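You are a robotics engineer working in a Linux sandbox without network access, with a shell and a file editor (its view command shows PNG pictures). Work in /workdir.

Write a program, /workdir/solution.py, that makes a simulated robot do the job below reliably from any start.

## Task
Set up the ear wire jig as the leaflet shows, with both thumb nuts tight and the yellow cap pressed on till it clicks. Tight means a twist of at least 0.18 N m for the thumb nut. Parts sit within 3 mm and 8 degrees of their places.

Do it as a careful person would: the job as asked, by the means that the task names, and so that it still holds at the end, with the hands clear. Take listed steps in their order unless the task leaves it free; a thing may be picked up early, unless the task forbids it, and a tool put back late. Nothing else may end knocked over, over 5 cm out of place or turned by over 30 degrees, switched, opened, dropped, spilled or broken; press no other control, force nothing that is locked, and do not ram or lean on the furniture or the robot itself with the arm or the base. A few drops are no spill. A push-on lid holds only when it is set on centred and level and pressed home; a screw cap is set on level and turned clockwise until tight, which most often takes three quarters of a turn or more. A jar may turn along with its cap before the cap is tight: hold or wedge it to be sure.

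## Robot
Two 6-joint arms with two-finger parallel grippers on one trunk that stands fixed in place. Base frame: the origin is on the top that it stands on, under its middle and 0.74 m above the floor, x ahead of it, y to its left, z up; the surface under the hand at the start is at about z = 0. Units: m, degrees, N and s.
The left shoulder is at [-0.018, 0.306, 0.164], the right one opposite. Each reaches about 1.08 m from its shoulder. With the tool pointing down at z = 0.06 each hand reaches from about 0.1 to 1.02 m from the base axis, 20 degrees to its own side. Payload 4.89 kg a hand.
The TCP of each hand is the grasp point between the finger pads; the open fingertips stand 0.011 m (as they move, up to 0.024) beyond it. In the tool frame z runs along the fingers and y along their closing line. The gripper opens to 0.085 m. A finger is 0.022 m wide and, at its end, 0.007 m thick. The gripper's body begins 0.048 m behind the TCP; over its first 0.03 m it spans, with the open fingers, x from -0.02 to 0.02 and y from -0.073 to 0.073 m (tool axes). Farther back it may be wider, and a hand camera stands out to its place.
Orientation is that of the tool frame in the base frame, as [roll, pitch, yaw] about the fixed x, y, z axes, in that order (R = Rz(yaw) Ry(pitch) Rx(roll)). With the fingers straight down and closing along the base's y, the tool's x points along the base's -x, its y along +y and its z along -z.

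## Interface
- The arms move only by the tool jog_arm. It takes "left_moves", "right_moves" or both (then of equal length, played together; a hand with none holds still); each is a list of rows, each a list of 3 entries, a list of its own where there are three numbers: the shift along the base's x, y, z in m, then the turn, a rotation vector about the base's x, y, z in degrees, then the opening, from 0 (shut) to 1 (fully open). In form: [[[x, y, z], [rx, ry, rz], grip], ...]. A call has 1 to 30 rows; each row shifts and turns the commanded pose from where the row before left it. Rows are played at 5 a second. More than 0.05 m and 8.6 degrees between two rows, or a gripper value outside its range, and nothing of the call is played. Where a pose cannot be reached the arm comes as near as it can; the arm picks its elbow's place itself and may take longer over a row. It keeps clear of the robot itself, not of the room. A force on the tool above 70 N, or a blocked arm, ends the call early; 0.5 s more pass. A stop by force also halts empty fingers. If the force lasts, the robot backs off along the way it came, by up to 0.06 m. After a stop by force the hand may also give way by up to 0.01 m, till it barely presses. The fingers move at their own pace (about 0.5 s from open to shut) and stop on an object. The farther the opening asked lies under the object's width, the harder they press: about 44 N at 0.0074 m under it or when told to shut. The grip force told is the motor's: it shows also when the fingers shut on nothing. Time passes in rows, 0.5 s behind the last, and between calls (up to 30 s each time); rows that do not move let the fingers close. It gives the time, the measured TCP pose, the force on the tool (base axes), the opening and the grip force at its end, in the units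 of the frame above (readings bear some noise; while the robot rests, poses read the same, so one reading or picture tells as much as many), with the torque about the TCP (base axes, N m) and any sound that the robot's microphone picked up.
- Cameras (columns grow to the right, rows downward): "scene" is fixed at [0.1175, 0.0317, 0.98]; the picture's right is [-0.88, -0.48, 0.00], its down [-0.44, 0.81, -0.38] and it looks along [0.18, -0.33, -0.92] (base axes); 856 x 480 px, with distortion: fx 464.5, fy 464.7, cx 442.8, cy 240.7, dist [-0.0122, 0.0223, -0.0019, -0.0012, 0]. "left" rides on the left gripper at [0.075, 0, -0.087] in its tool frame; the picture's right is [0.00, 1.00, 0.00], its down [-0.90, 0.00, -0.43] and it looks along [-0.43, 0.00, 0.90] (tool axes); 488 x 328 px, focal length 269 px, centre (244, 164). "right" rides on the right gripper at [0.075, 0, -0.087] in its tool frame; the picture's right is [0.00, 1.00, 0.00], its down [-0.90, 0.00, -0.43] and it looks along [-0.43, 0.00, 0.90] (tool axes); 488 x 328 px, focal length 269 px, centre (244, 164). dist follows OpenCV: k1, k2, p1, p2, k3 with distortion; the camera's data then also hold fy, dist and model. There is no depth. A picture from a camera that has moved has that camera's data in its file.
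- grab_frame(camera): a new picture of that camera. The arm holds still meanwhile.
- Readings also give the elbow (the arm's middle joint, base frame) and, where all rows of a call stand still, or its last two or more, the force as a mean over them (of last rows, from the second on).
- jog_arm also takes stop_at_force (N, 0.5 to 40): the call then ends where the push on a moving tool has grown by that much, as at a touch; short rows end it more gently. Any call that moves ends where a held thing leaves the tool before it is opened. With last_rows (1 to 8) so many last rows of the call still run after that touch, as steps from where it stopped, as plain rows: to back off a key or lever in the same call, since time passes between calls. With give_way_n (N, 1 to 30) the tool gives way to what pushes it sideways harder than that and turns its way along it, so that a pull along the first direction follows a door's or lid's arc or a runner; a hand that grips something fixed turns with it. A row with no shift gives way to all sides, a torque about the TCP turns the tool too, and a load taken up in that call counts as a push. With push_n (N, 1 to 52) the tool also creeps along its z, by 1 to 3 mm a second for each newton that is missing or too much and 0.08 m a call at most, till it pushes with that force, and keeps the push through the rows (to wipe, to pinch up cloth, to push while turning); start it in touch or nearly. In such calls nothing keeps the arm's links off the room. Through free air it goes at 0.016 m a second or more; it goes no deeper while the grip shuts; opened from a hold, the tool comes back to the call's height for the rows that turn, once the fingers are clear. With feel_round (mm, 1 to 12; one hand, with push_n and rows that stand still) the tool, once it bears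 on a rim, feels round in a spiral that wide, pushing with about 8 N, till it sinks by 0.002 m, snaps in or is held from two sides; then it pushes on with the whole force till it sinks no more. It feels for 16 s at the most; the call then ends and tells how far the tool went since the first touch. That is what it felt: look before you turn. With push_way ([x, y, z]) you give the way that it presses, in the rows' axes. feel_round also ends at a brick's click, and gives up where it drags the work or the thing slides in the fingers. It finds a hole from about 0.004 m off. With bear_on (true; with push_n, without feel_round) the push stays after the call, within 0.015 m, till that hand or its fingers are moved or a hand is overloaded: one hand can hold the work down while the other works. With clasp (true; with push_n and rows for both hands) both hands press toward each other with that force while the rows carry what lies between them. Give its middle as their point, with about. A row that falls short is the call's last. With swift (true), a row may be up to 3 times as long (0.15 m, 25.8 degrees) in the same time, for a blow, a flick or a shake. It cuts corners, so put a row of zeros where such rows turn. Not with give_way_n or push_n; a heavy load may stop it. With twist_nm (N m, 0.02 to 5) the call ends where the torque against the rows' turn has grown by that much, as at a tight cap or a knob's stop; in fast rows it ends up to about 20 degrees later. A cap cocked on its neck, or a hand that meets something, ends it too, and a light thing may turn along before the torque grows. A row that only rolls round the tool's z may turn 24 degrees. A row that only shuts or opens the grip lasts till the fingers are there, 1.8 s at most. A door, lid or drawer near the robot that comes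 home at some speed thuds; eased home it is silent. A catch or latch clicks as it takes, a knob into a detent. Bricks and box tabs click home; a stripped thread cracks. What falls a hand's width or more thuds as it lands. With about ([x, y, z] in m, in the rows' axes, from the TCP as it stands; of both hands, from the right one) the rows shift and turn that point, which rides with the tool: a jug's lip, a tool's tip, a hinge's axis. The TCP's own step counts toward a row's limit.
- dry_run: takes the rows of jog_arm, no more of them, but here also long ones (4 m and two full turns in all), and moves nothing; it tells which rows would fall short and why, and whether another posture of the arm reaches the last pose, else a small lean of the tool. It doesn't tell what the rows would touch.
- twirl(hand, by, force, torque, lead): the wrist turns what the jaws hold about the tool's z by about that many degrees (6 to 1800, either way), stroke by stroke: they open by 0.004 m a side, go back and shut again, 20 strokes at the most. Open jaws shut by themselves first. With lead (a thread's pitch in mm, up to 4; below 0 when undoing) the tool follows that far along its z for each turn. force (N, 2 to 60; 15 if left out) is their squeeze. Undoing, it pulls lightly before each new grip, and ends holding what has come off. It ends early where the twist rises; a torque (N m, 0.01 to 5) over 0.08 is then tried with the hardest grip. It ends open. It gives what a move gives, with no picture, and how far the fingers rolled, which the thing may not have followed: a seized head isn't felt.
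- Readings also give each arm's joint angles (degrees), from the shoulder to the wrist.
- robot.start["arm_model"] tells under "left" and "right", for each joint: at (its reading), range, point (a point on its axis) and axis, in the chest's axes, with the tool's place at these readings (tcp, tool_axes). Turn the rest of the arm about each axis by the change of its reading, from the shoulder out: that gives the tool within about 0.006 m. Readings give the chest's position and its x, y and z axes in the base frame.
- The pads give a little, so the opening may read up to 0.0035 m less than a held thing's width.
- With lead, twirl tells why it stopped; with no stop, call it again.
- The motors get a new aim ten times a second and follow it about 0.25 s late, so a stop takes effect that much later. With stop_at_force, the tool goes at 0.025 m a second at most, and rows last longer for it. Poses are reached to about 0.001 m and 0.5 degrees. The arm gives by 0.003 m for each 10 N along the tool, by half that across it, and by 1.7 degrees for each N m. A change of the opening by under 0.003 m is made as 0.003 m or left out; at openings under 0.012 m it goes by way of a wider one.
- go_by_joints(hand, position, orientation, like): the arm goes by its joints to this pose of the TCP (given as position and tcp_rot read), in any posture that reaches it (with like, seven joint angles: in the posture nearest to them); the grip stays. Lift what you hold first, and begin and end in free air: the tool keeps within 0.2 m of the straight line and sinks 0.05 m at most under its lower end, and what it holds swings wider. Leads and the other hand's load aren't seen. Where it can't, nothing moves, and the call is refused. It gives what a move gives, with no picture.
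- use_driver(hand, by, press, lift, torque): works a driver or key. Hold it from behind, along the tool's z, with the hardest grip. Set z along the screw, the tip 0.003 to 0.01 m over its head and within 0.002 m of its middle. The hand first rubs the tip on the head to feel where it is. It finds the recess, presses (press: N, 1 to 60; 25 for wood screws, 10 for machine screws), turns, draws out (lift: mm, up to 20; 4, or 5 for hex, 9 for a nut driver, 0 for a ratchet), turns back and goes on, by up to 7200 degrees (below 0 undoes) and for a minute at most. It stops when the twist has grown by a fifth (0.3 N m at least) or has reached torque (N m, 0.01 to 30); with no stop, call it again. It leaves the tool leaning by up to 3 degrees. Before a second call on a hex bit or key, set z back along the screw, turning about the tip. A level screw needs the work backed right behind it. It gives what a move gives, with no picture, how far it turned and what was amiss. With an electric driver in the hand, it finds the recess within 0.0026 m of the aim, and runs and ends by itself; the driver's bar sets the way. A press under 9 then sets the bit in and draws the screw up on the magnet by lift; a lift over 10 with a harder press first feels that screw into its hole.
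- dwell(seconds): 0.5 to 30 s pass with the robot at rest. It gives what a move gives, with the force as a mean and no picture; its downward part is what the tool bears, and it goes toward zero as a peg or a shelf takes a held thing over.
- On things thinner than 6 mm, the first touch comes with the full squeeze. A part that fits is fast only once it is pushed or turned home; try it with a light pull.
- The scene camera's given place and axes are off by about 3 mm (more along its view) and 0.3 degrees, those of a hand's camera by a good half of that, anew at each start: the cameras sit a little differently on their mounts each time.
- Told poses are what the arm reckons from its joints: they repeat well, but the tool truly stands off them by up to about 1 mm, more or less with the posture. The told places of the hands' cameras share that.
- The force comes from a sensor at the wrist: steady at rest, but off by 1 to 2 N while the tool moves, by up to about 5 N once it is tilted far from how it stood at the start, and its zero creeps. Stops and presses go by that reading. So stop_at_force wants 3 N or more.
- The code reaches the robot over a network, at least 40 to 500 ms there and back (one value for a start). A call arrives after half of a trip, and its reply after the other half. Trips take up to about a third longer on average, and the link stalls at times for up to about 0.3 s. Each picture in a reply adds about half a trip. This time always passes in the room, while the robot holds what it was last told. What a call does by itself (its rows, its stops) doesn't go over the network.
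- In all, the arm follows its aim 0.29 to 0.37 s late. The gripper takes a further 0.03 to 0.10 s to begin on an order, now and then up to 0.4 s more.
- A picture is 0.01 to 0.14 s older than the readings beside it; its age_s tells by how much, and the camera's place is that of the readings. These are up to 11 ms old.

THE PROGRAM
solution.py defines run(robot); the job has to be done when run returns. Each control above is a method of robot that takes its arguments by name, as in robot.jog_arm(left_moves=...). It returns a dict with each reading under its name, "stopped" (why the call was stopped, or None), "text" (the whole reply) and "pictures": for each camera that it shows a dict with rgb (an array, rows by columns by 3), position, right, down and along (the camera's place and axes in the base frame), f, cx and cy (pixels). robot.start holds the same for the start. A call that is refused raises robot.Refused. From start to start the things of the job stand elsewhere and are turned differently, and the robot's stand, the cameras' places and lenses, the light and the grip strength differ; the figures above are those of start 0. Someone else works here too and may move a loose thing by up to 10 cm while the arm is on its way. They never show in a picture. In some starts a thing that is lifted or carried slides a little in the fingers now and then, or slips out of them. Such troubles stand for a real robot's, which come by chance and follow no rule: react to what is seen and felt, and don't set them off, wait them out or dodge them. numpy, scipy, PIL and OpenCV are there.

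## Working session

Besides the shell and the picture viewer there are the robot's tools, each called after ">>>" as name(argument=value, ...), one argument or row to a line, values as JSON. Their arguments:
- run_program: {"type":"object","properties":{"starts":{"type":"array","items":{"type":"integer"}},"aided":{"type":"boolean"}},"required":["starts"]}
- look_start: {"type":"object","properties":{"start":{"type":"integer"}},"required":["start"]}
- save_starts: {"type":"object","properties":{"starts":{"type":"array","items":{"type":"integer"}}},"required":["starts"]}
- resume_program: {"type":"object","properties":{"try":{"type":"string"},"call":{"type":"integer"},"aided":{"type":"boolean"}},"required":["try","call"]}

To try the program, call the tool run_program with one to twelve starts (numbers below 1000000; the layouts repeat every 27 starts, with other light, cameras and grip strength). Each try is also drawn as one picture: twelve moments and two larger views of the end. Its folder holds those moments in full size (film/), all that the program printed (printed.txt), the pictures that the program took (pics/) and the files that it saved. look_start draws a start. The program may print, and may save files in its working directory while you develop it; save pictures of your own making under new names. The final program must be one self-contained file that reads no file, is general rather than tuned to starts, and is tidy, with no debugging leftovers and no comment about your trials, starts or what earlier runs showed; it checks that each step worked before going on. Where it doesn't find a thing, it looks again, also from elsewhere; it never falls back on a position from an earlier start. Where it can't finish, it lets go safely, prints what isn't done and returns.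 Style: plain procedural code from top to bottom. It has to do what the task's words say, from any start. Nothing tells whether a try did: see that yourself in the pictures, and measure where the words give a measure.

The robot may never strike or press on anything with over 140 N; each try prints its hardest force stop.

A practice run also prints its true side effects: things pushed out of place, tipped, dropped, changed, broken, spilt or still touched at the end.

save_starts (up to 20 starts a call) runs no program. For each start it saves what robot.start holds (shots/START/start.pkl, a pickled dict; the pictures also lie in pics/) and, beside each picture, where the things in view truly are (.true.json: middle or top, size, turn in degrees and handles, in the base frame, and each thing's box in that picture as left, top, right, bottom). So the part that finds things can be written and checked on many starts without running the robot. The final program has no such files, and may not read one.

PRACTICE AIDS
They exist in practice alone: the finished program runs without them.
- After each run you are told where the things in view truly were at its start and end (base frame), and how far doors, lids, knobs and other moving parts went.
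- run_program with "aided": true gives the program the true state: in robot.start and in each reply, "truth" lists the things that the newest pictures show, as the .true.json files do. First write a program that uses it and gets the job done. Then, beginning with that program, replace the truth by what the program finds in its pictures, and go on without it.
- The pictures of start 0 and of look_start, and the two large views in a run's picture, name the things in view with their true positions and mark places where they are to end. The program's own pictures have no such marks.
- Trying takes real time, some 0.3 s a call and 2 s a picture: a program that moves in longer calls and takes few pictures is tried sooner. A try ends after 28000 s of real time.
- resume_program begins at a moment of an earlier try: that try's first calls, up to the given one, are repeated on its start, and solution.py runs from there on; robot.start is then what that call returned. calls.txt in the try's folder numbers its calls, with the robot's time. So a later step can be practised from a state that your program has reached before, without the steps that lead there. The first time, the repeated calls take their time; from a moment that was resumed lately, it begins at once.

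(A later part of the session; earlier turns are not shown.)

```bash
cd /workdir && cat dev/src/a_* dev/src/b_*
```

```text
"""Sets up the ear wire jig with the right arm and its hand camera.

The program finds the jig's plate, surveys the bench, and then takes the leaflet's steps in their
order: find the part, plan a grasp that suits both its present place and its seat, carry it over,
feel it home, fasten it, and look whether it sits.  Poses are 4 x 4 matrices in the base frame.
Lengths are in metres, except in the drawings made with block() and drum(), which are in mm.
"""
import contextlib
import functools
import itertools
from collections import Counter

import cv2
import numpy as np
from scipy.sparse.csgraph import dijkstra
from scipy.spatial.transform import Rotation

# ---------------------------------------------------------------- poses and solids

MM = 0.001
UP = np.array([0.0, 0.0, 1.0])
inverse = np.linalg.inv


def length(v):
    return np.sqrt(np.einsum("...i,...i", v, v))


def unit(v):
    return v / np.maximum(length(v), 1e-12)[..., None]


def angle_between(a, b):
    return np.degrees(np.arccos(np.clip((unit(a) * unit(b)).sum(-1), -1, 1)))


def pose(x=0.0, y=0.0, z=0.0, roll=0.0, pitch=0.0, yaw=0.0):
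    T = np.eye(4)
    T[:3, :3] = Rotation.from_euler("xyz", [roll, pitch, yaw], degrees=True).as_matrix()
    T[:3, 3] = x, y, z
    return T


def shifted(T, shift):
    T = T.copy()
    T[..., :3, 3] += shift
    return T


def nudge(step):
    """The pose made of a shift and a rotation vector."""
    T = np.eye(4)
    T[:3, :3] = cv2.Rodrigues(np.asarray(step[3:], float))[0]
    T[:3, 3] = step[:3]
    return T


def apply(T, points):
    return np.asarray(points, float) @ T[:3, :3].T + T[:3, 3]


def turn_between(a, b):
    """The rotation vector, in degrees about the base axes, from pose a to pose b."""
    return Rotation.from_matrix(b[:3, :3] @ a[:3, :3].T).as_rotvec(degrees=True)


def block(x0, x1, y0, y1, z0, z1):
    """A solid is (pose of its middle, half sizes, whether it is round about its z)."""
    low, high = np.array([x0, y0, z0]) * MM, np.array([x1, y1, z1]) * MM
    return pose(*(low + high) / 2), (high - low) / 2, False


def drum(x, y, radius, z0, z1):
    return block(x - radius, x + radius, y - radius, y + radius, z0, z1)[:2] + (True,)


def placed(T, solids):
    return [(T @ middle, half, is_round) for middle, half, is_round in solids]


def distance(solid, points):
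    """Signed distance from points to a solid."""
    T, half, is_round = solid
    x, y, z = np.moveaxis(np.abs((points - T[:3, 3]) @ T[:3, :3]), -1, 0)
    over = np.array([np.hypot(x, y) - half[0], z - half[2]] if is_round
                    else [x - half[0], y - half[1], z - half[2]])
    return np.sqrt((np.maximum(over, 0) ** 2).sum(0)) + np.minimum(over.max(0), 0)


def first_hit(solids, eye, rays):
    """How many ray lengths from the eye each ray meets one of the solids (inf for none)."""
    nearest = np.full(rays.shape[:-1], np.inf)
    for T, half, is_round in solids:
        start = (eye - T[:3, 3]) @ T[:3, :3]
        way = np.moveaxis(rays @ T[:3, :3], -1, 0) + 1e-12
        enter, leave = 0.0, np.inf
        for i in (2,) if is_round else (0, 1, 2):
            middle, spread = -start[i] / way[i], half[i] / np.abs(way[i])
            enter, leave = np.maximum(enter, middle - spread), np.minimum(leave, middle + spread)
        if is_round:
            square = way[0] ** 2 + way[1] ** 2
            middle = -(start[0] * way[0] + start[1] * way[1]) / square
            spread = np.sqrt(np.maximum(middle ** 2 - (start[:2] @ start[:2] - half[0] ** 2) / square, 0))
            enter, leave = np.maximum(enter, middle - spread), np.minimum(leave, middle + spread)
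        nearest = np.where((enter < leave) & (enter < nearest), enter, nearest)
    return nearest


# ---------------------------------------------------------------- drawings

# The jig's frame lies on the bench under the plate's middle: x to the far side, y to the left.
PLATE_TOP = 0.020
PLATE = block(-69, 69, -110, 110, 0, 20)
RACK = block(-59, 51, -312.5, -177.5, 0, 20)
HOLES = {row + str(i + 1): (x, 34 - 34 * i) for row, x in (("A", 8), ("B", -26)) for i in range(4)}
POSTS = [drum(21, 82, 3, 20, 43), drum(-47, 82, 3, 20, 43), drum(47, 34, 5, 20, 40),
         drum(56.8, -45, 3, 20, 27), drum(37.2, -45, 3, 20, 27)]
LUGS = [block(-21, 3, -132, 132, 0, 2.5), drum(-9, 122, 5, 0, 6), drum(-9, -122, 5, 0, 6),
        block(-81, 73, -256, -234, 0, 2.5), drum(-70, -245, 5, 0, 6), drum(62, -245, 5, 0, 6)]
BENCH = block(-390, 414, -410, 1400, -100, 0)
CLUTTER = block(-2000, 2000, -2000, 2000, -100, 36)
# Two walls, the window's sill and frame, and the stand of the next work place.
WALLS = [block(-2000, 2000, -900, -425, -800, 2000), block(414, 900, -900, 2000, -800, 2000),
         block(-2000, -204, -500, -197, 256, 293), block(-2000, -225, -500, -340, 256, 2000),
         block(205, 450, 490, 930, 0, 275)]

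# The leaflet's frame lies in the middle of its foot, x up its face and z out of it.
LEAFLET_LEAN = 61.5
LEAFLET = block(0, 300, -211, 211, -8, 0)
LEAFLET_ROOM = block(-4, 305, -215, 215, -12, 2)
LEAFLET_STAND = block(70, 195, -215, 215, 0, 120)

# Each part stands on z = 0 of its own frame and looks the same after a turn by repeat degrees.  Its
# first solid has its colour.  Bores are (x, y, radius, z of the mouth).  Holds, the places to grip it
# by, are (x, z, roll, yaw, width, height, cost).  It meets its seat entry mm before it is home, and
# stands proud by so many mm until it is fastened.
PIN = drum(0, 0, 3.9, 0, 13.5)
KINDS = {
    "wire guide": dict(
        colour="blue", round=False, repeat=180, pinned=False, entry=23, proud=0,
        solids=[block(-50, 50, -12, 12, 0, 12)],
        bores=[(x, 0, 3.6, z) for x in (-34, 34) for z in (0, 12)],
        holds=[(x, 6, 0, 0, 24, 12, x / 50) for x in (0, 18, 36)] + [(x, 6, 90, 0, 12, 24, 1) for x in (0, 22)]),
    "thumb nut": dict(
        colour="gold", round=True, repeat=15, pinned=False, entry=11, proud=6,
        solids=[drum(0, 0, 12.6, 4.4, 15), drum(0, 0, 7, 0, 4.4)],
        bores=[(0, 0, 3.3, 0), (0, 0, 3.3, 15)], holds=[(0, 9.5, 0, 0, 25.5, 11, 0)]),
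    "bending lever": dict(
        colour="red", round=False, repeat=360, pinned=False, entry=20, proud=0,
        solids=[block(104.5, 164, -7.5, 7.5, 0, 15.5), block(10, 104.5, -6, 6, 0, 12),
                drum(0, 0, 12, 0, 12), drum(45, 0, 3, 12, 26)],
        bores=[(0, 0, 5.4, 0), (0, 0, 5.4, 12)],
        holds=[(x, 6, 0, 0, 12, 12, abs(x - 60) / 40) for x in (32, 45, 60, 74, 88)]
        + [(45, 19, 0, 90, 6, 14, 2), (62, 6, 90, 0, 12, 12, 1), (88, 6, 90, 0, 12, 12, 1)]),
    "pivot cap": dict(
        colour="gold", round=True, repeat=15, pinned=False, entry=8, proud=2,
        solids=[drum(0, 0, 10.6, 1, 11.8), drum(0, 0, 9.3, 11.8, 14.2), drum(0, 0, 9.7, 0, 1)],
        bores=[(0, 0, 5, 0)], holds=[(0, 6.2, 0, 0, 22, 12, 0)]),
    "nylon roller": dict(
        colour="white", round=True, repeat=15, pinned=False, entry=14, proud=0,
        solids=[drum(0, 0, 9.9, 0, 14)],
        bores=[(0, 0, 3.4, 0), (0, 0, 3.4, 14)], holds=[(0, 7, 0, 0, 20, 14, 0)]),
    "small former": dict(
        colour="red", round=True, repeat=15, pinned=True, entry=14, proud=0,
        solids=[drum(0, 0, 10.8, 13.5, 33.3), PIN], bores=[], holds=[(0, 24, 0, 0, 22, 19, 0)]),
    "large former": dict(
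        colour="gold", round=True, repeat=15, pinned=True, entry=14, proud=0,
        solids=[drum(0, 0, 16.7, 13.5, 33.5), PIN], bores=[], holds=[(0, 24, 0, 0, 34, 19, 0)]),
    "stop peg": dict(
        colour="black", round=True, repeat=15, pinned=True, entry=14, proud=0,
        solids=[drum(0, 0, 6.3, 13.5, 32.8), PIN], bores=[], holds=[(0, 24, 0, 0, 13, 19, 0)]),
}

# What the leaflet shows, in its order: each part and its seat in the jig's frame.
STEPS = [
    ("wire guide", pose(-0.013, 0.082, 0.020)),
    ("thumb nut", pose(0.021, 0.082, 0.032)),
    ("thumb nut", pose(-0.047, 0.082, 0.032)),
    ("bending lever", pose(0.047, 0.034, 0.020, yaw=-90)),
    ("pivot cap", pose(0.047, 0.034, 0.032)),
    ("nylon roller", pose(0.047, -0.011, 0.032)),
] + [(kind, pose(*np.array(HOLES[hole]) * MM, 0.006)) for kind, hole in (
    ("small former", "A2"), ("large former", "B3"),
    ("stop peg", "B1"), ("stop peg", "A4"), ("stop peg", "B4"))]
```

```bash
cd /workdir && cat dev/src/g_*
```

```text
# ---------------------------------------------------------------- finding the parts

RESTING = np.array([0.003, 0.003, 0.0002, 0.001, 0.001, 0.2])
LEANING = np.array([0.01, 0.01, 0.01, 0.2, 0.2, 0.2])


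def thing_at(kind, T, score=1.0):
    return dict(kind=kind, pose=T, solids=placed(T, KINDS[kind]["solids"]), score=score)


def middle_of(thing):
    return thing["solids"][0][0][:3, 3]


def colour_of(thing):
    return KINDS[thing["kind"]]["colour"]


def score_of(thing):
    """How sure a thing is, with a leaning toward upright poses."""
    return thing["score"] + 0.04 * thing["pose"][2, 2]


def jig_so_far(s):
    """The solids of the plate, the rack and the parts that are in their seats."""
    return s["fixtures"][:2] + solids_of(s["seated"])


def grown(solids, by):
    return [(T, half + by, is_round) for T, half, is_round in solids]


def paint(s, view):
    """Add masks to a view: where loose parts can show, the bare bench, and each of the parts' colours."""
    height, width = view["open"].shape
    rays = rays_through(view, np.mgrid[1.5:width:4, 1.5:height:4].T)
    bench, jig, screens = (first_hit(solids, view["eye"][:3, 3], rays) for solids in (
        s["room"][:1], s["fixtures"] + solids_of(s["seated"]), view["screens"] + s["leaflet"] + s["room"][1:]))
    for name, mask in (("free", np.minimum(bench, jig) < screens), ("bare", bench < np.minimum(jig, screens))):
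        mask = cv2.resize(np.uint8(mask), (width, height), interpolation=cv2.INTER_NEAREST)
        view[name] = cv2.erode(mask & view["open"], np.ones((7, 7)))
    image = cv2.GaussianBlur(view["image"], (0, 0), 0.6) + 2
    if view["bare"].sum() > 10000:
        s["bench colour"] = np.median(image[view["bare"] > 0], axis=0)
    red, green, blue = np.moveaxis(image / s["bench colour"], 2, 0)
    light = (red + green + blue) / 3
    metre = view["f"] / view["eye"][2, 3]

    def against(operation, size):
        return light / cv2.morphologyEx(light, operation, np.ones((int(size * metre) | 1,) * 2))

    pit = against(cv2.MORPH_CLOSE, 0.009) < 0.62
    grey = (green > 0.72 * red) & (blue > 0.72 * green) & (blue < 1.6 * red)
    pale = grey & (blue > 0.97 * red) & (light > 0.5)
    view["bright"] = np.uint8(pale & (against(cv2.MORPH_OPEN, 0.028) > 1.24))
    # The plate is often as bright as the roller, which then shows only as an island bounded by edges.
    even = np.uint8(pale & (cv2.morphologyEx(np.log(light), cv2.MORPH_GRADIENT, np.ones((2, 2))) < 0.07))
    even = cv2.erode(even, np.ones((2, 2)), anchor=(0, 0))
    _, labels, stats, _ = cv2.connectedComponentsWithStats(even, connectivity=4)
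    island = cv2.dilate(np.uint8(stats[:, 2:4].max(1) < 0.03 * metre)[labels], np.ones((5, 5)))
    view["colours"] = {name: np.uint8(mask) & view["free"] for name, mask in dict(
        blue=(blue > 1.7 * red) & (blue > 0.25),
        red=green < 0.55 * red,
        gold=(blue < np.interp(light, [1.1, 1.6], [0.63, 0.88]) * green) & (green > 0.62 * red) & ~pit,
        black=grey & (against(cv2.MORPH_CLOSE, 0.028) < 0.55),
        white=view["bright"] & (island | view["bare"])).items()}


def likeness(s, thing, views):
    """How well the views show a thing's colour just where it would be: 0 to 1, None if it is out of sight."""
    kind, body = KINDS[thing["kind"]], thing["solids"][:1]
    top = middle_of(thing)[2] + (np.abs(body[0][0][2, :3]) * body[0][1]).max()
    scores, weights = [], []
    for view in views:
        eye = view["eye"][:3, 3]
        if not sample(view["free"], pixels(view, middle_of(thing))[None, None]):
            continue
        across = np.linalg.svd([middle_of(thing) - eye])[2][1:] * (length(body[0][1]) + 0.004)
        spots = middle_of(thing) + np.mgrid[-1:1:40j, -1:1:40j].T @ across
        at, rays = pixels(view, spots), spots - eye
        depth, around = first_hit(body, eye, rays), first_hit(grown(body, 0.004), eye, rays) < np.inf
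        inside = depth < np.inf
        hits = eye + np.where(inside, depth, 0)[..., None] * rays
        counted = around & (sample(view["free"], at) > 0) & ~(inside & (first_hit(jig_so_far(s), eye, rays) < depth))
        share = (counted & inside).sum() / inside.sum()
        if kind["colour"] == "white":
            counted &= ~inside | (hits[..., 2] > top - 0.003)
        for x, y, radius, z in kind["bores"]:
            inside &= length(hits - apply(thing["pose"], np.array([x, y, z]) * MM)) > radius * MM
        if share > 0.5:
            masks = [view["colours"][kind["colour"]]] + [view["bright"]] * (kind["colour"] == "white")
            scores.append(max((counted & inside & shown).sum() / max(1, (counted & (inside | shown)).sum())
                              for shown in (sample(mask, at) > 0 for mask in masks)))
            weights.append(share ** 2 / length(middle_of(thing) - eye))
    return np.average(scores, weights=weights) if scores else None


def part_edges(kind):
    drawing = KINDS[kind]
    return lambda eye: outline(drawing["solids"], drawing["bores"], eye, 0.0015 if drawing["round"] else 0.003)


def groove_vote(view, T):
    """Above zero if a view shows the grey groove across a wire guide's top, below zero if the top is plain."""
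    spots = apply(T, np.mgrid[-6:6.1:0.5, -7:7.1, 12:13].T[0] * MM)
    if angle_between(view["eye"][:3, 3] - T[:3, 3], T[:3, 2]) > 72 or not in_sight(view, spots[:, 12]).all():
        return 0
    red, _, blue = sample(view["image"], pixels(view, spots), cv2.INTER_LINEAR).mean(0).T + 2
    contrast = (red / blue)[6:-6].max() - (red / blue)[[0, -1]].max()
    return min(contrast - 0.08, 0.2) * (contrast > -0.04)


def groove_up(T, views):
    """A wire guide's pose, turned over if the views show that its groove is on the other face."""
    return max(T, T @ pose(z=0.012, roll=180), key=lambda each: sum(groove_vote(view, each) for view in views))


def refined(s, thing, views, spread=RESTING, reaches=(5, 3.5, 2.5, 1.5)):
    """A thing fitted to the edges in the nearest views, and scored by its edges and colour, if it can be there."""
    views = [view for view in views if in_sight(view, middle_of(thing)[None], s["room"] + s["leaflet"])[0]]
    views = sorted(views, key=lambda view: length(view["eye"][:3, 3] - middle_of(thing)))[:4]
    T, _, support = fit(views, part_edges(thing["kind"]), thing["pose"], spread, reaches, jig_so_far(s))
    thing = thing_at(thing["kind"], groove_up(T, views) if thing["kind"] == "wire guide" else T)
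    rim = rim_points(thing["solids"][:1] if KINDS[thing["kind"]]["pinned"] else thing["solids"])
    if min(distance(solid, rim).min() for solid in PEDESTAL + s["room"] + s["fixtures"][:2]) < -0.004:
        support = 0
    return dict(thing, score=np.sqrt(support * (likeness(s, thing, views) or 0)))


def polished(s, thing, views, spread=RESTING):
    """The best of several fits that begin a little beside a thing's pose."""
    for _ in range(3):
        about = pose(*middle_of(thing))
        turn = 0.003 / length(rim_points(thing["solids"]) - middle_of(thing)).max()
        steps = np.diag([0.003] * 3 + [turn] * 3)[spread > 0.002]
        starts = [about @ nudge(step) @ inverse(about) @ thing["pose"] for step in np.vstack([steps, -steps])]
        best = max((refined(s, thing_at(thing["kind"], T), views, spread) for T in starts), key=score_of)
        if best["score"] < thing["score"] + 0.03:
            break
        thing = best
    return thing


def rests(kind, yaws):
    """The poses in which a part can rest on a level top at z = 0."""
    if KINDS[kind]["round"]:
        turns = [pose(), pose(pitch=180)] + [pose(pitch=90, yaw=yaw) for yaw in yaws]
    else:
        turns = [pose(yaw=yaw) for yaw in yaws]
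    return [shifted(T, -part_balls(kind, T)[:, 2].min() * UP) for T in turns]


def level_under(s, point):
    return max(0.0, 0.1 - first_hit(jig_so_far(s), np.r_[point[:2], 0.1], -UP[None])[0])


def centroid(view, kind, T):
    """The middle of the patch that a part's coloured body makes in a view."""
    rim = rim_points(placed(T, KINDS[kind]["solids"][:1]))
    moments = cv2.moments(cv2.convexHull(np.float32(pixels(view, rim))))
    return np.array([moments["m10"], moments["m01"]]) / moments["m00"]


def stretch(view, spots):
    """The heading, in degrees, and the length of a patch."""
    flat = on_level(view, spots, 0.01)[:, :2]
    x, y = np.linalg.eigh(np.cov(flat.T))[1][:, 1]
    return np.degrees(np.arctan2(y, x)), np.ptp(flat @ [x, y])


def identify(s, view, spots, colour, views):
    """The part, at rest on a level top, that best explains a patch in a view, going by all the views."""
    heading, extent = stretch(view, spots)
    guesses = []
    for kind, drawing in KINDS.items():
        if drawing["colour"] != colour or not 0.3 < extent / (2 * length(drawing["solids"][0][1])) < 2.5:
            continue
        for T in rests(kind, heading + (np.arange(0, 360, 30) if drawing["round"] else np.r_[-5:6:5, 175:186:5])):
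            body, whole = (T @ drawing["solids"][0][0])[:3, 3], part_balls(kind, T)[:, :3].mean(0)
            may_sink = T[2, 2] > 0.9 and drawing["pinned"]
            for level, sunk in [(0, 0), (PLATE_TOP, 0), (0.032, 0)] + [(PLATE_TOP, 0.014)] * bool(may_sink):
                middle, top = (on_level(view, spots.mean(0), level - sunk + body[2] * n) for n in (1, 2))
                if abs(level_under(s, middle - body + whole) - level) < 0.004:
                    guess = shifted(T, middle - body)
                    shifts = [middle - on_level(view, centroid(view, kind, guess), middle[2])]
                    # Of a white part, often the top alone stands out.
                    shifts += [(top - middle) * [1, 1, 0]] if colour == "white" else []
                    guesses += [thing_at(kind, shifted(guess, shift)) for shift in shifts]
    hunch = None
    for some, least in (([view], 0.4), (views, 0.3)):
        scores = np.array([likeness(s, guess, some) or 0 for guess in guesses])
        hunch = dict(guesses[scores.argmax()], score=scores.max() / 2) if guesses else hunch
        guesses = [guesses[i] for i in np.argsort(-scores) if scores[i] > max(least, scores.max() - 0.2)]
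    found = sorted((refined(s, guess, views) for guess in guesses[:12]), key=score_of)
    if found and 0.35 < found[-1]["score"] < 0.8:
        found = [polished(s, thing, views) for thing in found[-1 if len(views) > 4 else -4:]]
    return max(found, key=score_of, default=hunch)


def identify_askew(s, view, spots, kind, views):
    """The pose of a part that best explains a patch, if it may lean or lie on anything."""
    body = KINDS[kind]["solids"][:1]
    if KINDS[kind]["round"]:
        turns = [pose(pitch=np.degrees(np.arccos(z)), yaw=137.5 * i) for i, z in enumerate(np.linspace(1, -1, 50))]
    else:
        turns = [pose(roll=roll, pitch=pitch, yaw=stretch(view, spots)[0])
                 for roll in range(0, 360, 45) for pitch in (-15, 0, 15, 90, 165, 180, 195)]
    guesses = []
    for T in turns:
        things = [thing_at(kind, shifted(T, on_level(view, spots.mean(0), height) - (T @ body[0][0])[:3, 3]))
                  for height in np.arange(0.007, 0.055, 0.006)]
        guesses.append(max((dict(thing, score=likeness(s, thing, views) or 0) for thing in things), key=score_of))
    least = max(0.35, max(guess["score"] for guess in guesses) - 0.25)
    found = []
    for guess in guesses:
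        if guess["score"] > least:
            T = fit(views, lambda eye: outline(body, [], eye), guess["pose"], LEANING, (7, 4), jig_so_far(s))[0]
            found.append(refined(s, guess if KINDS[kind]["round"] else thing_at(kind, T), views, LEANING))
    found = [polished(s, thing, views, LEANING) for thing in sorted(found, key=score_of)[-3:]]
    return max(found, key=score_of, default=None)


def patches(s, views):
    """The patches of colour in the views, as (view, pixels, colour), the best seen first."""
    found = []
    for view in views:
        inner = cv2.erode(view["free"], np.ones((5, 5)), borderValue=0)
        for colour, mask in view["colours"].items():
            count, labels, stats, centres = cv2.connectedComponentsWithStats(
                cv2.morphologyEx(mask, cv2.MORPH_OPEN, np.ones((3, 3))))
            for label in range(1, count):
                place = on_level(view, centres[label], 0.01)
                depth = (place - view["eye"][:3, 3]) @ view["eye"][:3, 2]
                if stats[label, 4] * (depth / view["f"]) ** 2 > 9e-5 and length(place - s["jig"][:3, 3]) < 0.56:
                    spots = np.argwhere(labels == label)
                    rank = length(place - view["eye"][:3, 3]) + (not inner[tuple(spots.T)].all())
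                    found.append((rank + 2 * (colour in ("black", "white")), view, spots[:, ::-1], colour))
    return [patch[1:] for patch in sorted(found, key=lambda patch: patch[0])]


def covers(things, view, spots):
    solids = grown(solids_of(things), 0.003)
    rays = rays_through(view, spots[::len(spots) // 50 + 1])
    return (first_hit(solids, view["eye"][:3, 3], rays) < np.inf).mean() > 0.6


def gap_between(thing, other):
    """The gap between two things, going by their rims and middles; below zero where they overlap."""
    return min(distance(solid, np.vstack([rim_points(b["solids"]), middle_of(b)])).min()
               for a, b in ((thing, other), (other, thing)) for solid in a["solids"])


def enter(s, thing):
    """List a thing as loose, unless its place is better explained by one that is listed."""
    rivals = [other for other in s["loose"] if gap_between(thing, other) < -0.0035]
    if all(thing["score"] > other["score"] for other in rivals):
        s["loose"] = without(s["loose"], rivals) + [thing]


def take_stock(s, views):
    """Bring the list of loose things up to date with new views.  What is no part is kept as a stranger."""
    for view in views:
        paint(s, view)
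    doubtful = []
    for thing in list(s["loose"]):
        score = likeness(s, thing, views)
        if score is not None and score < 0.65:
            doubtful.append(thing)
            thing["score"] = min(thing["score"], (thing["score"] + score) / 2)
            if score < 0.3:
                s["loose"] = without(s["loose"], [thing])
    for name in ("strangers", "hunches"):
        s[name] = [thing for thing in s[name]
                   if not any(in_sight(view, middle_of(thing)[None], margin=40)[0] for view in views)]
    unknown = []
    for view, spots, colour in patches(s, views):
        known = [thing for thing in without(s["loose"], doubtful) + s["seated"]
                 if colour in (colour_of(thing), "black", "white")]
        if not covers(known, view, spots):
            thing = identify(s, view, spots, colour, views)
            if thing and thing["score"] > 0.5:
                enter(s, thing)
                continue
            if thing:
                s["hunches"].append(thing)
            if colour != "white" and view["bare"][tuple(spots.T[::-1])].mean() > 0.9:
                unknown.append((view, spots))
    for view, spots in unknown:
        (x, y), size, yaw = cv2.minAreaRect(np.float32(on_level(view, spots, 0.008)[:, :2] / MM))
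        if min(size) > 12 and not covers(s["loose"] + s["strangers"], view, spots):
            s["strangers"].append(dict(solids=[(pose(x * MM, y * MM, 0.007, yaw=yaw), np.r_[size, 14] * MM / 2, False)]))


def survey(s, views=()):
    """Look the whole bench over, each time from other places."""
    views, turn = list(views), next(s["turns"])
    lean, side, away, near = [(0, None, 0.3, -0.16), (28, 90, 0.3, -0.2), (15, 270, 0.36, -0.12)][turn % 3]
    ys = np.linspace(0.3, -0.3, 4) if turn == 0 else np.linspace(0.42, -0.3, 5)
    for x, y in [(0.1, y) for y in ys] + [(near, y) for y in ys[::-1]]:
        with contextlib.suppress(NoWay):
            views.append(look_at(s, apply(s["jig"], [x, y, 0.01]), away, lean, side))
    take_stock(s, views)


def look_round(s, thing, lean=28, views=()):
    """Add two close views of a thing, from new sides, to some views."""
    rim = rim_points(thing["solids"])
    point, away = (rim.min(0) + rim.max(0)) / 2, 0.18 + 0.4 * np.ptp(rim, axis=0).max()
    for _ in range(2):
        views = [*views, look_at(s, point, away, lean, unlike=views)]
        paint(s, views[-1])
    return views


def examine(s, thing, kind):
    """Look closely at where a thing was seen, and list anew what lies there.

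    If nothing sure is seen at rest there, more views are taken, and a part of that kind is sought in any pose.
    """
    def here(point):
        return length((point - middle_of(thing))[:2]) < 0.035

    views = []
    for _ in range(2):
        views = look_round(s, thing, views=views)
        s["loose"] = [other for other in s["loose"] if gap_between(thing, other) > -0.0035]
        take_stock(s, views)
        again = refined(s, thing, views)
        if again["score"] > 0.5:
            enter(s, again)
        best = max((other["score"] for other in s["loose"]
                    if here(middle_of(other)) and colour_of(other) == KINDS[kind]["colour"]), default=0.45)
        if best > 0.76:
            return
    near = [(view, spots) for view, spots, colour in patches(s, views)
            if colour == KINDS[kind]["colour"] and here(on_level(view, spots.mean(0), middle_of(thing)[2]))]
    for view, spots in near[:2]:
        askew = identify_askew(s, view, spots, kind, views)
        if askew and askew["score"] > best + 0.06:
            best = askew["score"]
            enter(s, askew)


def among(thing, places):
    return sum(length((middle_of(thing) - place)[:2]) < 0.03 for place in places)


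def trust(s, thing):
    """How sure a thing is one of the jig's parts: less so where a grip has failed, or far off among other work."""
    far_off = np.interp(length(middle_of(thing) - s["jig"][:3, 3]), [0.38, 0.44], [0, 0.12])
    return thing["score"] - far_off - min(0.04 * among(thing, s["tried"]), 0.16)


def find(s, kind):
    """A loose part of a kind, freshly seen from close by.  The longer the search, the less sure it has to be."""
    def turn(thing):
        on_the_jig = distance(s["fixtures"][0], middle_of(thing)) < 0.025
        return -trust(s, thing) - (on_the_jig and trust(s, thing) > 0.7)

    ever = []
    for least in (0.69, 0.65, 0.61, 0.57, 0.54):
        lately = []
        for looks_left in range(8, -1, -1):
            things = sorted((thing for thing in s["loose"] if thing["kind"] == kind), key=turn)
            leads = [thing for thing in things if not among(thing, lately)]
            for thing in without(things, leads):
                if trust(s, thing) > (0.75 if leads and looks_left else least):
                    return thing
            leads += sorted((thing for thing in s["loose"] + s["hunches"] if colour_of(thing) == KINDS[kind]["colour"]
                             and 0.2 < trust(s, thing) < 0.75 and not among(thing, ever)), key=turn)
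            if not leads or not looks_left:
                break
            lately.append(middle_of(leads[0]))
            ever.append(middle_of(leads[0]))
            leads[0]["score"] = min(leads[0]["score"], 0.5)
            with contextlib.suppress(NoWay):
                examine(s, leads[0], kind)
        survey(s)
    raise Trouble(f"no {kind} was found")
```

```bash
cd /workdir && cat dev/src/h_* dev/src/i_*
```

```text
# ---------------------------------------------------------------- choosing a grip

RELEASE = 0.006
SHOVE = 0.04


def raised(T):
    return shifted(T, 0.03 * UP)


def backed_off(T):
    """Where the hand waits before it goes by way of raised(T) to a pose, and where it returns to."""
    return shifted(raised(T), -0.025 * T[..., :3, 2])


def way_down(T):
    """The pose to travel to before going down to T, and the poses beyond it."""
    return backed_off(T), [raised(T), shifted(T, 0.012 * UP), T]


def alike(kind):
    """The turns that leave a part as it was."""
    return np.array([pose(yaw=yaw) for yaw in range(0, 360, KINDS[kind]["repeat"])])


@functools.cache
def grips(kind):
    """Ways to hold a part: costs, lower for surer ones, tool poses in the part's frame, widths and openings."""
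    found = []
    for x, z, roll, yaw, width, height, dislike in KINDS[kind]["holds"]:
        middle = pose(x * MM, 0, z * MM, roll=roll, yaw=yaw)
        line = apply(middle, np.linspace(-UP, UP, 40) * height / 2 * MM)
        tip = fingertip(width * MM)
        for flip, upend, tilt, past, over in itertools.product(
                (0,) if KINDS[kind]["round"] else (0, 180), (0, 180), range(-80, 91, 10),
                (4.5, 8, 11, 15, 19), (-1.5, 1.8, 3, 5.5)):
            # The fingertip reaches so far past the hold's middle, and stays so far over its lower edge.
            T = pose(pitch=tilt) @ DOWN
            end = (past - 11 * abs(T[0, 0])) * (1 if tilt < 0 else -1), 0, over + 11 * abs(T[2, 0]) - height / 2
            T = middle @ pose(pitch=upend, yaw=flip) @ shifted(T, np.array(end) * MM - tip * T[:3, 2])
            across, _, along = apply(inverse(T), line).T
            on_pad = (np.abs(across) < 0.011) & (along < tip)
            if height * on_pad.mean() > 5.5:
                cost = 24 / (height * on_pad.mean()) + 80 * abs(across[on_pad].mean()) + dislike
                found += [(cost + extra, T, width * MM, (width + slack) * MM) for slack, extra in ((10, 0), (5, 1.2))]
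    if KINDS[kind]["round"]:
        # A part that lies close along something else can still be taken by its two ends.
        tall = rim_points(KINDS[kind]["solids"])[:, 2].max()
        for side, past in itertools.product((-6, 0, 6), (2, 4, 8)):
            T = pose(z=tall / 2, roll=90, yaw=-90) @ shifted(DOWN, [side * MM, 0, fingertip(tall) - past * MM])
            found.append((6 + abs(side) / 10 - past / 5, T, tall, tall + 0.006))
    return [np.array(column) for column in zip(*found)]


def leaning(T):
    """A cost for tool poses that do not point straight down."""
    lean = angle_between(T[..., :3, 2], -UP)
    return np.where(lean < 72, lean / 25, np.inf)


def cramped(s, T, opening, solids, most=np.inf):
    """For tool poses, a cost for leaning and for want of room on the way down to them; inf if it is above most."""
    lean = leaning(T)
    cost = lean.copy()
    for passing in (T, backed_off(T), shifted(T, 0.012 * UP), raised(T)):
        rows = cost < most
        hand, arm = clearance(s, passing[rows], opening, solids, enough=0.006)
        tight = np.maximum(0, 1.3 - hand / 0.004) ** 2 + np.maximum(0, 1.2 - arm / 0.007) ** 2
        cost[rows] = np.where((hand > 0.0012) & (arm > -0.003), np.maximum(cost[rows], lean[rows] + tight), np.inf)
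    return np.where(cost < most, cost, np.inf)


def ways_to_take(s, thing, goals, solids, spare=2):
    """Ways to take a thing so that it can be set down in one of the goals: the best, and some that cost more."""
    costs, in_part, widths, openings = grips(thing["kind"])
    takes = thing["pose"] @ alike(thing["kind"]) @ in_part[:, None]
    puts = goals @ in_part[:, None]
    untaken = costs + leaning(puts).min(1)
    at_least = untaken + leaning(takes).min(1)
    ways, limit = [], 100
    for batch in np.array_split(np.argsort(at_least), len(costs) // 30):
        for opening in np.unique(openings[batch[at_least[batch] < limit]]):
            some = batch[(openings[batch] == opening) & np.isfinite(at_least[batch])]
            take = cramped(s, takes[some], opening, solids, (limit - untaken[some])[:, None]) + costs[some, None]
            put = cramped(s, puts[some], widths[some[0]] + RELEASE, solids, limit - take.min(1, keepdims=True))
            swing = (joints_for(takes[some])[:, :, None] - joints_for(puts[some])[:, None]) * JOINT_WEIGHTS
            total = take[:, :, None] + put[:, None] + length(swing) / 2
            limit = min(limit, total.min() + spare)
            ways += [dict(cost=total[i, j].min(), take=takes[some[i], j], put=puts[some[i], total[i, j].argmin()],
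                          width=widths[some[i]], opening=opening, goals=goals)
                     for i, j in np.argwhere(total.min(2) <= limit)]
    ways.sort(key=lambda way: way["cost"])
    varied, counts = [], Counter()
    for way in ways:
        attitude = tuple(np.round(way["take"][:3, :3], 2).flat)
        counts[attitude] += 1
        varied += [way] * (counts[attitude] < 3)
    return varied[:50]


def least_cost(ways):
    return ways[0]["cost"] if ways else np.inf


def handiness(spots, solids):
    """A score for spots on the bench: with room round them and above them, and not too near the arm's base."""
    low, high = (np.min([distance(solid, spots + up * UP) for solid in solids], axis=0) for up in (0, 0.25))
    return np.minimum(low, 0.09) + 0.2 * np.minimum(high, 0.22) + 0.3 * np.minimum(length(spots - SHOULDER), 0.45)


def resting_places(s, kind, T, solids):
    """Poses for a part, tilted as in T and turned all ways, on a handy spot of the bench."""
    spots = apply(s["jig"], np.mgrid[-0.22:0.15:0.01, -0.3:0.275:0.01, 0:1].reshape(3, -1).T)
    spot = spots[handiness(spots, without(solids, s["room"][:1])).argmax()]
    rim = part_balls(kind, T)[:, :3]
    T = shifted(T, -np.r_[rim[:, :2].mean(0), rim[:, 2].min()])
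    return np.array([pose(*spot, yaw=yaw) @ T for yaw in range(0, 360, 30)])


def plan(s, thing, seats):
    """Ways to take a thing to its seat, or else to a resting place from which that is easier."""
    kind, solids = thing["kind"], obstacles(s, [thing])
    ways, goals = ways_to_take(s, thing, seats, solids), seats
    for pitch, bother in ((0, 1.5), (90, 2.5 if KINDS[kind]["round"] else 8)):
        if least_cost(ways) < 7:
            break
        if pitch and kind == "bending lever":
            # A lever that lies on its side is set down aslant, and tips onto its foot.
            aslant = np.vstack([resting_places(s, kind, pose(roll=roll), solids) for roll in (-45, 45)])
            return ways or ways_to_take(s, thing, shifted(aslant, 0.003 * UP), solids)
        places = resting_places(s, kind, pose(pitch=pitch), solids)
        distinct = places[:1] if KINDS[kind]["round"] and not pitch else places
        onward = np.resize([least_cost(ways_to_take(s, thing_at(kind, T), goals, solids, 0)) for T in distinct], 12)
        for limit in onward.min() + np.array([0.3, 1.5])[:len(distinct)]:
            handy = places[onward < limit]
            handy = np.vstack([handy, handy @ pose(yaw=180)]) if pitch else handy
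            if len(handy) and limit + bother < least_cost(ways):
                detours = ways_to_take(s, thing, handy, solids)
                ways += [dict(way, cost=max(way["cost"], limit) + bother) for way in detours]
                ways.sort(key=lambda way: way["cost"])
        goals = np.vstack([goals, places[np.isfinite(onward)]])
    return ways


def ways_to_shove(s, thing):
    """Ways to push a thing along, the most useful first: poses of the shut hand behind it, and the hand's shift."""
    solids, rim = obstacles(s, [thing]), rim_points(thing["solids"])
    middle = rim.mean(0)
    level = level_under(s, middle)
    around = [solid for solid in solids if rim_points([solid])[:, 2].max() > level + 0.002]
    headings = np.array([pose(yaw=yaw) for yaw in range(0, 360, 15)])
    for heading in headings[np.argsort(-handiness(middle + SHOVE * headings[:, :3, 0], around))]:
        ahead = heading[:3, 0]
        gaps = gap_to_solids(rim + np.linspace(0, SHOVE, 5)[:, None, None] * ahead, np.zeros(len(rim)), around)
        if gaps.min() < min(gaps[0] - 0.001, 0.002):
            continue
        rear = 0.2 - first_hit(grown(thing["solids"], 0.002), middle - 0.2 * ahead, ahead[None])[0]
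        poses = np.array([heading @ pose(roll=roll, pitch=pitch) @ pose(yaw=yaw) @ DOWN for roll, pitch, yaw in
                          itertools.product(range(-45, 46, 15), range(-45, 46, 15), range(0, 360, 90))])
        poses = shifted(poses, middle * [1, 1, 0] - fingertip(0) * poses[:, :3, 2])
        poses = shifted(poses, np.outer(level - carried(poses, hand_balls(0))[..., 2].min(1), UP))
        for height, back in itertools.product((0.0025, rim[:, 2].max() - level - 0.008), (0.012, 0.022)):
            starts, shift = shifted(poses, height * UP - (rear + back) * ahead), (back + SHOVE - 0.009) * ahead
            for share in (0.5, 1):
                starts = starts[np.isfinite(cramped(s, shifted(starts, share * shift), 0, solids))]
            yield starts, shift


def stand_over(s, poses, opening, solids):
    """Go to above the handiest of some tool poses that the arm can get to; tell which, or None."""
    cost = cramped(s, poses, opening, solids)
    cost += length((joints_for(poses) - joints_for(s["aim"])) * JOINT_WEIGHTS) / 2
    for i in np.argsort(cost)[:12]:
        if np.isfinite(cost[i]) and travel(s, *way_down(poses[i])):
            return poses[i]
    return None


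# ---------------------------------------------------------------- taking and setting down


def feel_down(s, T, beyond, force):
    """Go straight to a pose and on below it till the tool meets something; tell how far above the pose that was."""
    stopped = play(s, straight(s["aim"], T, 0.004) + straight(T, shifted(T, -beyond * UP), 0.002),
                   stop_at_force=force)["stopped"]
    if stopped and "changed by as much" not in stopped:
        raise Trouble(stopped)
    return s["tool"][2, 3] - T[2, 3]


def withdraw(s):
    here = s["aim"]
    move(s, straight(here, raised(here), 0.008) + straight(raised(here), backed_off(here)))


def let_go(s):
    set_opening(s, max(s["width"], s["held"]["width"]) + RELEASE)
    s["held"] = None


def take(s, thing, ways):
    """Take a thing in the first of the ways that the arm can follow to its end; tell which that was, or None."""
    for way in ways:
        s["opening"] = way["opening"]
        if clear_way(s, *way_down(way["put"])) and travel(s, *way_down(way["take"])):
            break
    else:
        return None
    view = snap(s)
    paint(s, view)
    seen = refined(s, thing, [view], RESTING * [0.3, 0.3, 0, 0, 0, 0.1])
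    if likeness(s, thing, [view]) is None:
        seen = thing
    if seen["score"] < 0.45 or length(middle_of(seen) - middle_of(thing)) > 0.004:
        raise Trouble(f"the {thing['kind']} is no longer where it was")
    in_hand = inverse(way["take"]) @ thing["pose"]
    tool = seen["pose"] @ inverse(in_hand)
    move(s, straight(s["aim"], raised(tool)))
    if feel_down(s, tool, 0, 5) > 0.003:
        raise Trouble(f"the fingers met something on the way to the {thing['kind']}")
    set_opening(s, max(0, way["width"] - 0.01))
    if not -0.004 < s["width"] - way["width"] < 0.002:
        set_opening(s, max(way["opening"], s["width"] + RELEASE))
        raise Trouble(f"the fingers did not close on the {thing['kind']}")
    miss = (tool[:3, 3] - s["tool"][:3, 3]) @ tool[:3, :3]
    s["held"] = dict(kind=thing["kind"], pose=shifted(in_hand, miss * [1, 0, 1]), width=way["width"])
    s["loose"], s["tried"] = without(s["loose"], [thing]), []
    stopped = play(s, straight(s["aim"], raised(s["aim"]), 0.005), stop_at_force=30)["stopped"]
    if stopped:
        if s["width"] > way["width"] - 0.005:
            let_go(s)
        raise Trouble(f"the {thing['kind']} did not come along")
    s["clicked"] &= thing["kind"] != "pivot cap"
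    move(s, straight(s["aim"], backed_off(tool)))
    return way


def shove(s, thing):
    """Push a part that cannot be gripped where it lies toward a handier spot, with the shut fingers."""
    s["opening"] = 0
    for poses, shift in ways_to_shove(s, thing):
        tool = stand_over(s, poses, 0, obstacles(s))
        if tool is not None:
            move(s, straight(s["aim"], raised(tool)))
            if feel_down(s, tool, 0, 5) < 0.002:
                play(s, straight(s["aim"], shifted(tool, shift), 0.003), stop_at_force=8)
                s["hunches"].append(thing_at(thing["kind"], shifted(thing["pose"], unit(shift) * SHOVE), 0.5))
            return withdraw(s)
    raise NoWay(f"the {thing['kind']} cannot be got at")


def check_hold(s, view):
    """Measure in a view how the held part sits in the fingers."""
    view = dict(view, eye=inverse(view["tool"]) @ view["eye"], screens=[])
    spread = [0.001, 0.0003, 0.0002, 0, 0.01, 0]
    T = fit([view], part_edges(s["held"]["kind"]), s["held"]["pose"], spread, (4, 3, 2, 1.5))[0]
    s["held"] = dict(s["held"], pose=T)


def plate_offset(s, view):
    """How far off its known place the plate appears in a view: the arm's own error in that posture."""
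    screens = s["fixtures"][2:] + solids_of(s["seated"])
    if s["held"]:
        screens += placed(view["tool"] @ s["held"]["pose"], KINDS[s["held"]["kind"]]["solids"])
    T, _, support = fit([view], plate_edges, s["jig"], [0.001, 0.001, 0.0002, 0, 0, 0], (4, 3, 2, 1.5), grown(screens, 0.001))
    return (T - s["jig"])[:3, 3] * (support > 0.3)


def put_down(s, places):
    """Set the held part down on the bench."""
    held = s["held"]
    tool = stand_over(s, places @ inverse(held["pose"]), held["width"] + RELEASE, without(obstacles(s), s["room"][:1]))
    if tool is None:
        raise NoWay(f"there is no way to put the {held['kind']} down")
    move(s, straight(s["aim"], raised(tool)))
    feel_down(s, tool, 0.02, 4)
    s["loose"].append(thing_at(held["kind"], tool @ held["pose"]))
    let_go(s)
    move(s, straight(s["aim"], s["aim"] @ pose(z=-0.015), 0.004))
    withdraw(s)


def insert(s, seats):
    """Bring the held part into its seat, as far as it goes without being fastened."""
    kind, width = s["held"]["kind"], s["held"]["width"]
    entry, proud = KINDS[kind]["entry"] * MM, KINDS[kind]["proud"] * MM
    tool = stand_over(s, seats @ inverse(s["held"]["pose"]), width + RELEASE, obstacles(s))
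    if tool is None:
        raise NoWay(f"the {kind} cannot be brought to its seat as it is held")
    seat = tool @ s["held"]["pose"]
    for push, wide in ((10, 2.5), (15, 5)):
        for height in (0.03, entry + 0.004, entry + 0.003):
            view = snap(s)
            check_hold(s, view)
            tool = shifted(seat, plate_offset(s, view)) @ inverse(s["held"]["pose"])
            if feel_down(s, shifted(tool, height * UP), 0, 6) > 0.002:
                break
        if feel_down(s, shifted(tool, proud * UP), 0.006, 7) < 0.002:
            return
        reply = play(s, [s["aim"]] * 2, push_n=push, feel_round=wide, push_way=[0, 0, -1])
        s["aim"] = s["tool"]
        if s["width"] < width - 0.005:
            raise Trouble(f"the {kind} left the fingers")
        if s["tool"][2, 3] - tool[2, 3] < (entry + proud) / 2 or "it sank" in reply["text"]:
            return
        move(s, straight(s["aim"], raised(tool), 0.008))
    raise Trouble(f"the {kind} did not go into its seat")


# ---------------------------------------------------------------- fastening and checking

TIGHT = 0.27


def come_down_on(s, point, opening, swing):
    """Bring the fingertips down to a point, and tell how far above it they were stopped.

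    The hand stands as upright as it can, with room to sink further and to roll by swing degrees either way.
    """
    s["opening"] = opening
    outward = np.degrees(np.arctan2(*(point - SHOULDER)[1::-1]))
    for lean in (0, 1.5, 3, 5, 10, 20):
        over = pose(*point, pitch=lean, yaw=outward)
        poses = np.array([over @ pose(z=fingertip(opening), yaw=yaw) @ DOWN for yaw in range(0, 360, 15)])
        for roll in (-swing, 0, swing):
            poses = poses[clearance(s, poses @ pose(z=0.005, yaw=roll), opening, [])[1] > 0.007]
        if len(poses) and (tool := stand_over(s, poses, opening, obstacles(s))) is not None:
            return feel_down(s, tool, 0, 5)
    raise NoWay("the hand cannot stand upright there")


def tighten(s, seat):
    """Run down the thumb nut that stands on its stud, some turns at a time, till it is tight."""
    for _ in range(12):
        if come_down_on(s, apply(seat, [0, 0, 0.0095]), 0.034, 45) > 0.002:
            raise Trouble("the fingers do not get round the thumb nut")
        reply = note(s, s["robot"].twirl(hand="right", by=800, force=30, torque=TIGHT, lead=1))
        s["aim"] = s["tool"]
        set_opening(s, 0.036)
        withdraw(s)
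        if "rose to the torque" in reply["text"]:
            return
    raise Trouble("the thumb nut did not get tight")


def press(s, thing, force):
    """Press on a thing's top with the shut fingers, harder and harder, till it clicks or the force is reached."""
    top = np.r_[thing["pose"][:2, 3], rim_points(thing["solids"])[:, 2].max()]
    come_down_on(s, top - 0.002 * UP, 0, 0)
    touch, rest = s["aim"], s["force"][2]
    for depth in np.arange(0.002, 0.03, 0.0015):
        if play(s, [shifted(touch, -depth * UP)])["stopped"] or s["clicked"] or s["force"][2] - rest > force:
            break
    play(s, straight(s["aim"], touch, 0.004))
    withdraw(s)


def straighten(s, seat):
    """Turn the lever into line, by shutting the fingers on its handle where that should be."""
    poses = np.array([seat @ pose(0.135, 0, 0.006, pitch=tilt, yaw=yaw) @ pose(z=fingertip(0.03)) @ DOWN
                      for tilt in range(-30, 31, 15) for yaw in (0, 180)])
    s["opening"] = 0.034
    tool = stand_over(s, poses, s["opening"], obstacles(s))
    if tool is None or feel_down(s, tool, 0, 5) > 0.003:
        raise Trouble("the fingers do not get round the lever's handle")
    set_opening(s, 0.013)
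    set_opening(s, 0.026)
    withdraw(s)


def as_seated(s, kind, seat, views):
    """A part as it is found at its seat in some views, with how far its middle is above and beside its place."""
    views = [dict(view, eye=shifted(view["eye"], -plate_offset(s, view))) for view in views]
    guesses = [thing_at(kind, shifted(seat, up * UP)) for up in np.arange(0, 0.016, 0.003)]
    spread = [0.0005, 0.0005, 0.003, 0.03, 0.03, 0.03]
    thing = max((refined(s, guess, views, spread) for guess in guesses), key=score_of)
    x, y, z = (rim_points(thing["solids"]) - rim_points(guesses[0]["solids"])).mean(0)
    return dict(thing, height=z, aside=np.hypot(x, y))


def inspect(s, kind, seat):
    """Look closely at a seat.  Returns the part that is in it, or None."""
    views = []
    for least in (0.62, 0.55):
        views = look_round(s, thing_at(kind, seat), 40, views)
        thing = as_seated(s, kind, seat, views)
        in_line = length((thing["pose"] - seat)[:2, 3]) < 0.0025 and angle_between(thing["pose"][:3, 2], UP) < 7
        if thing["score"] > least and in_line:
            s["loose"] = [other for other in s["loose"] if gap_between(thing, other) > -0.0035]
            return thing
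    return None
```

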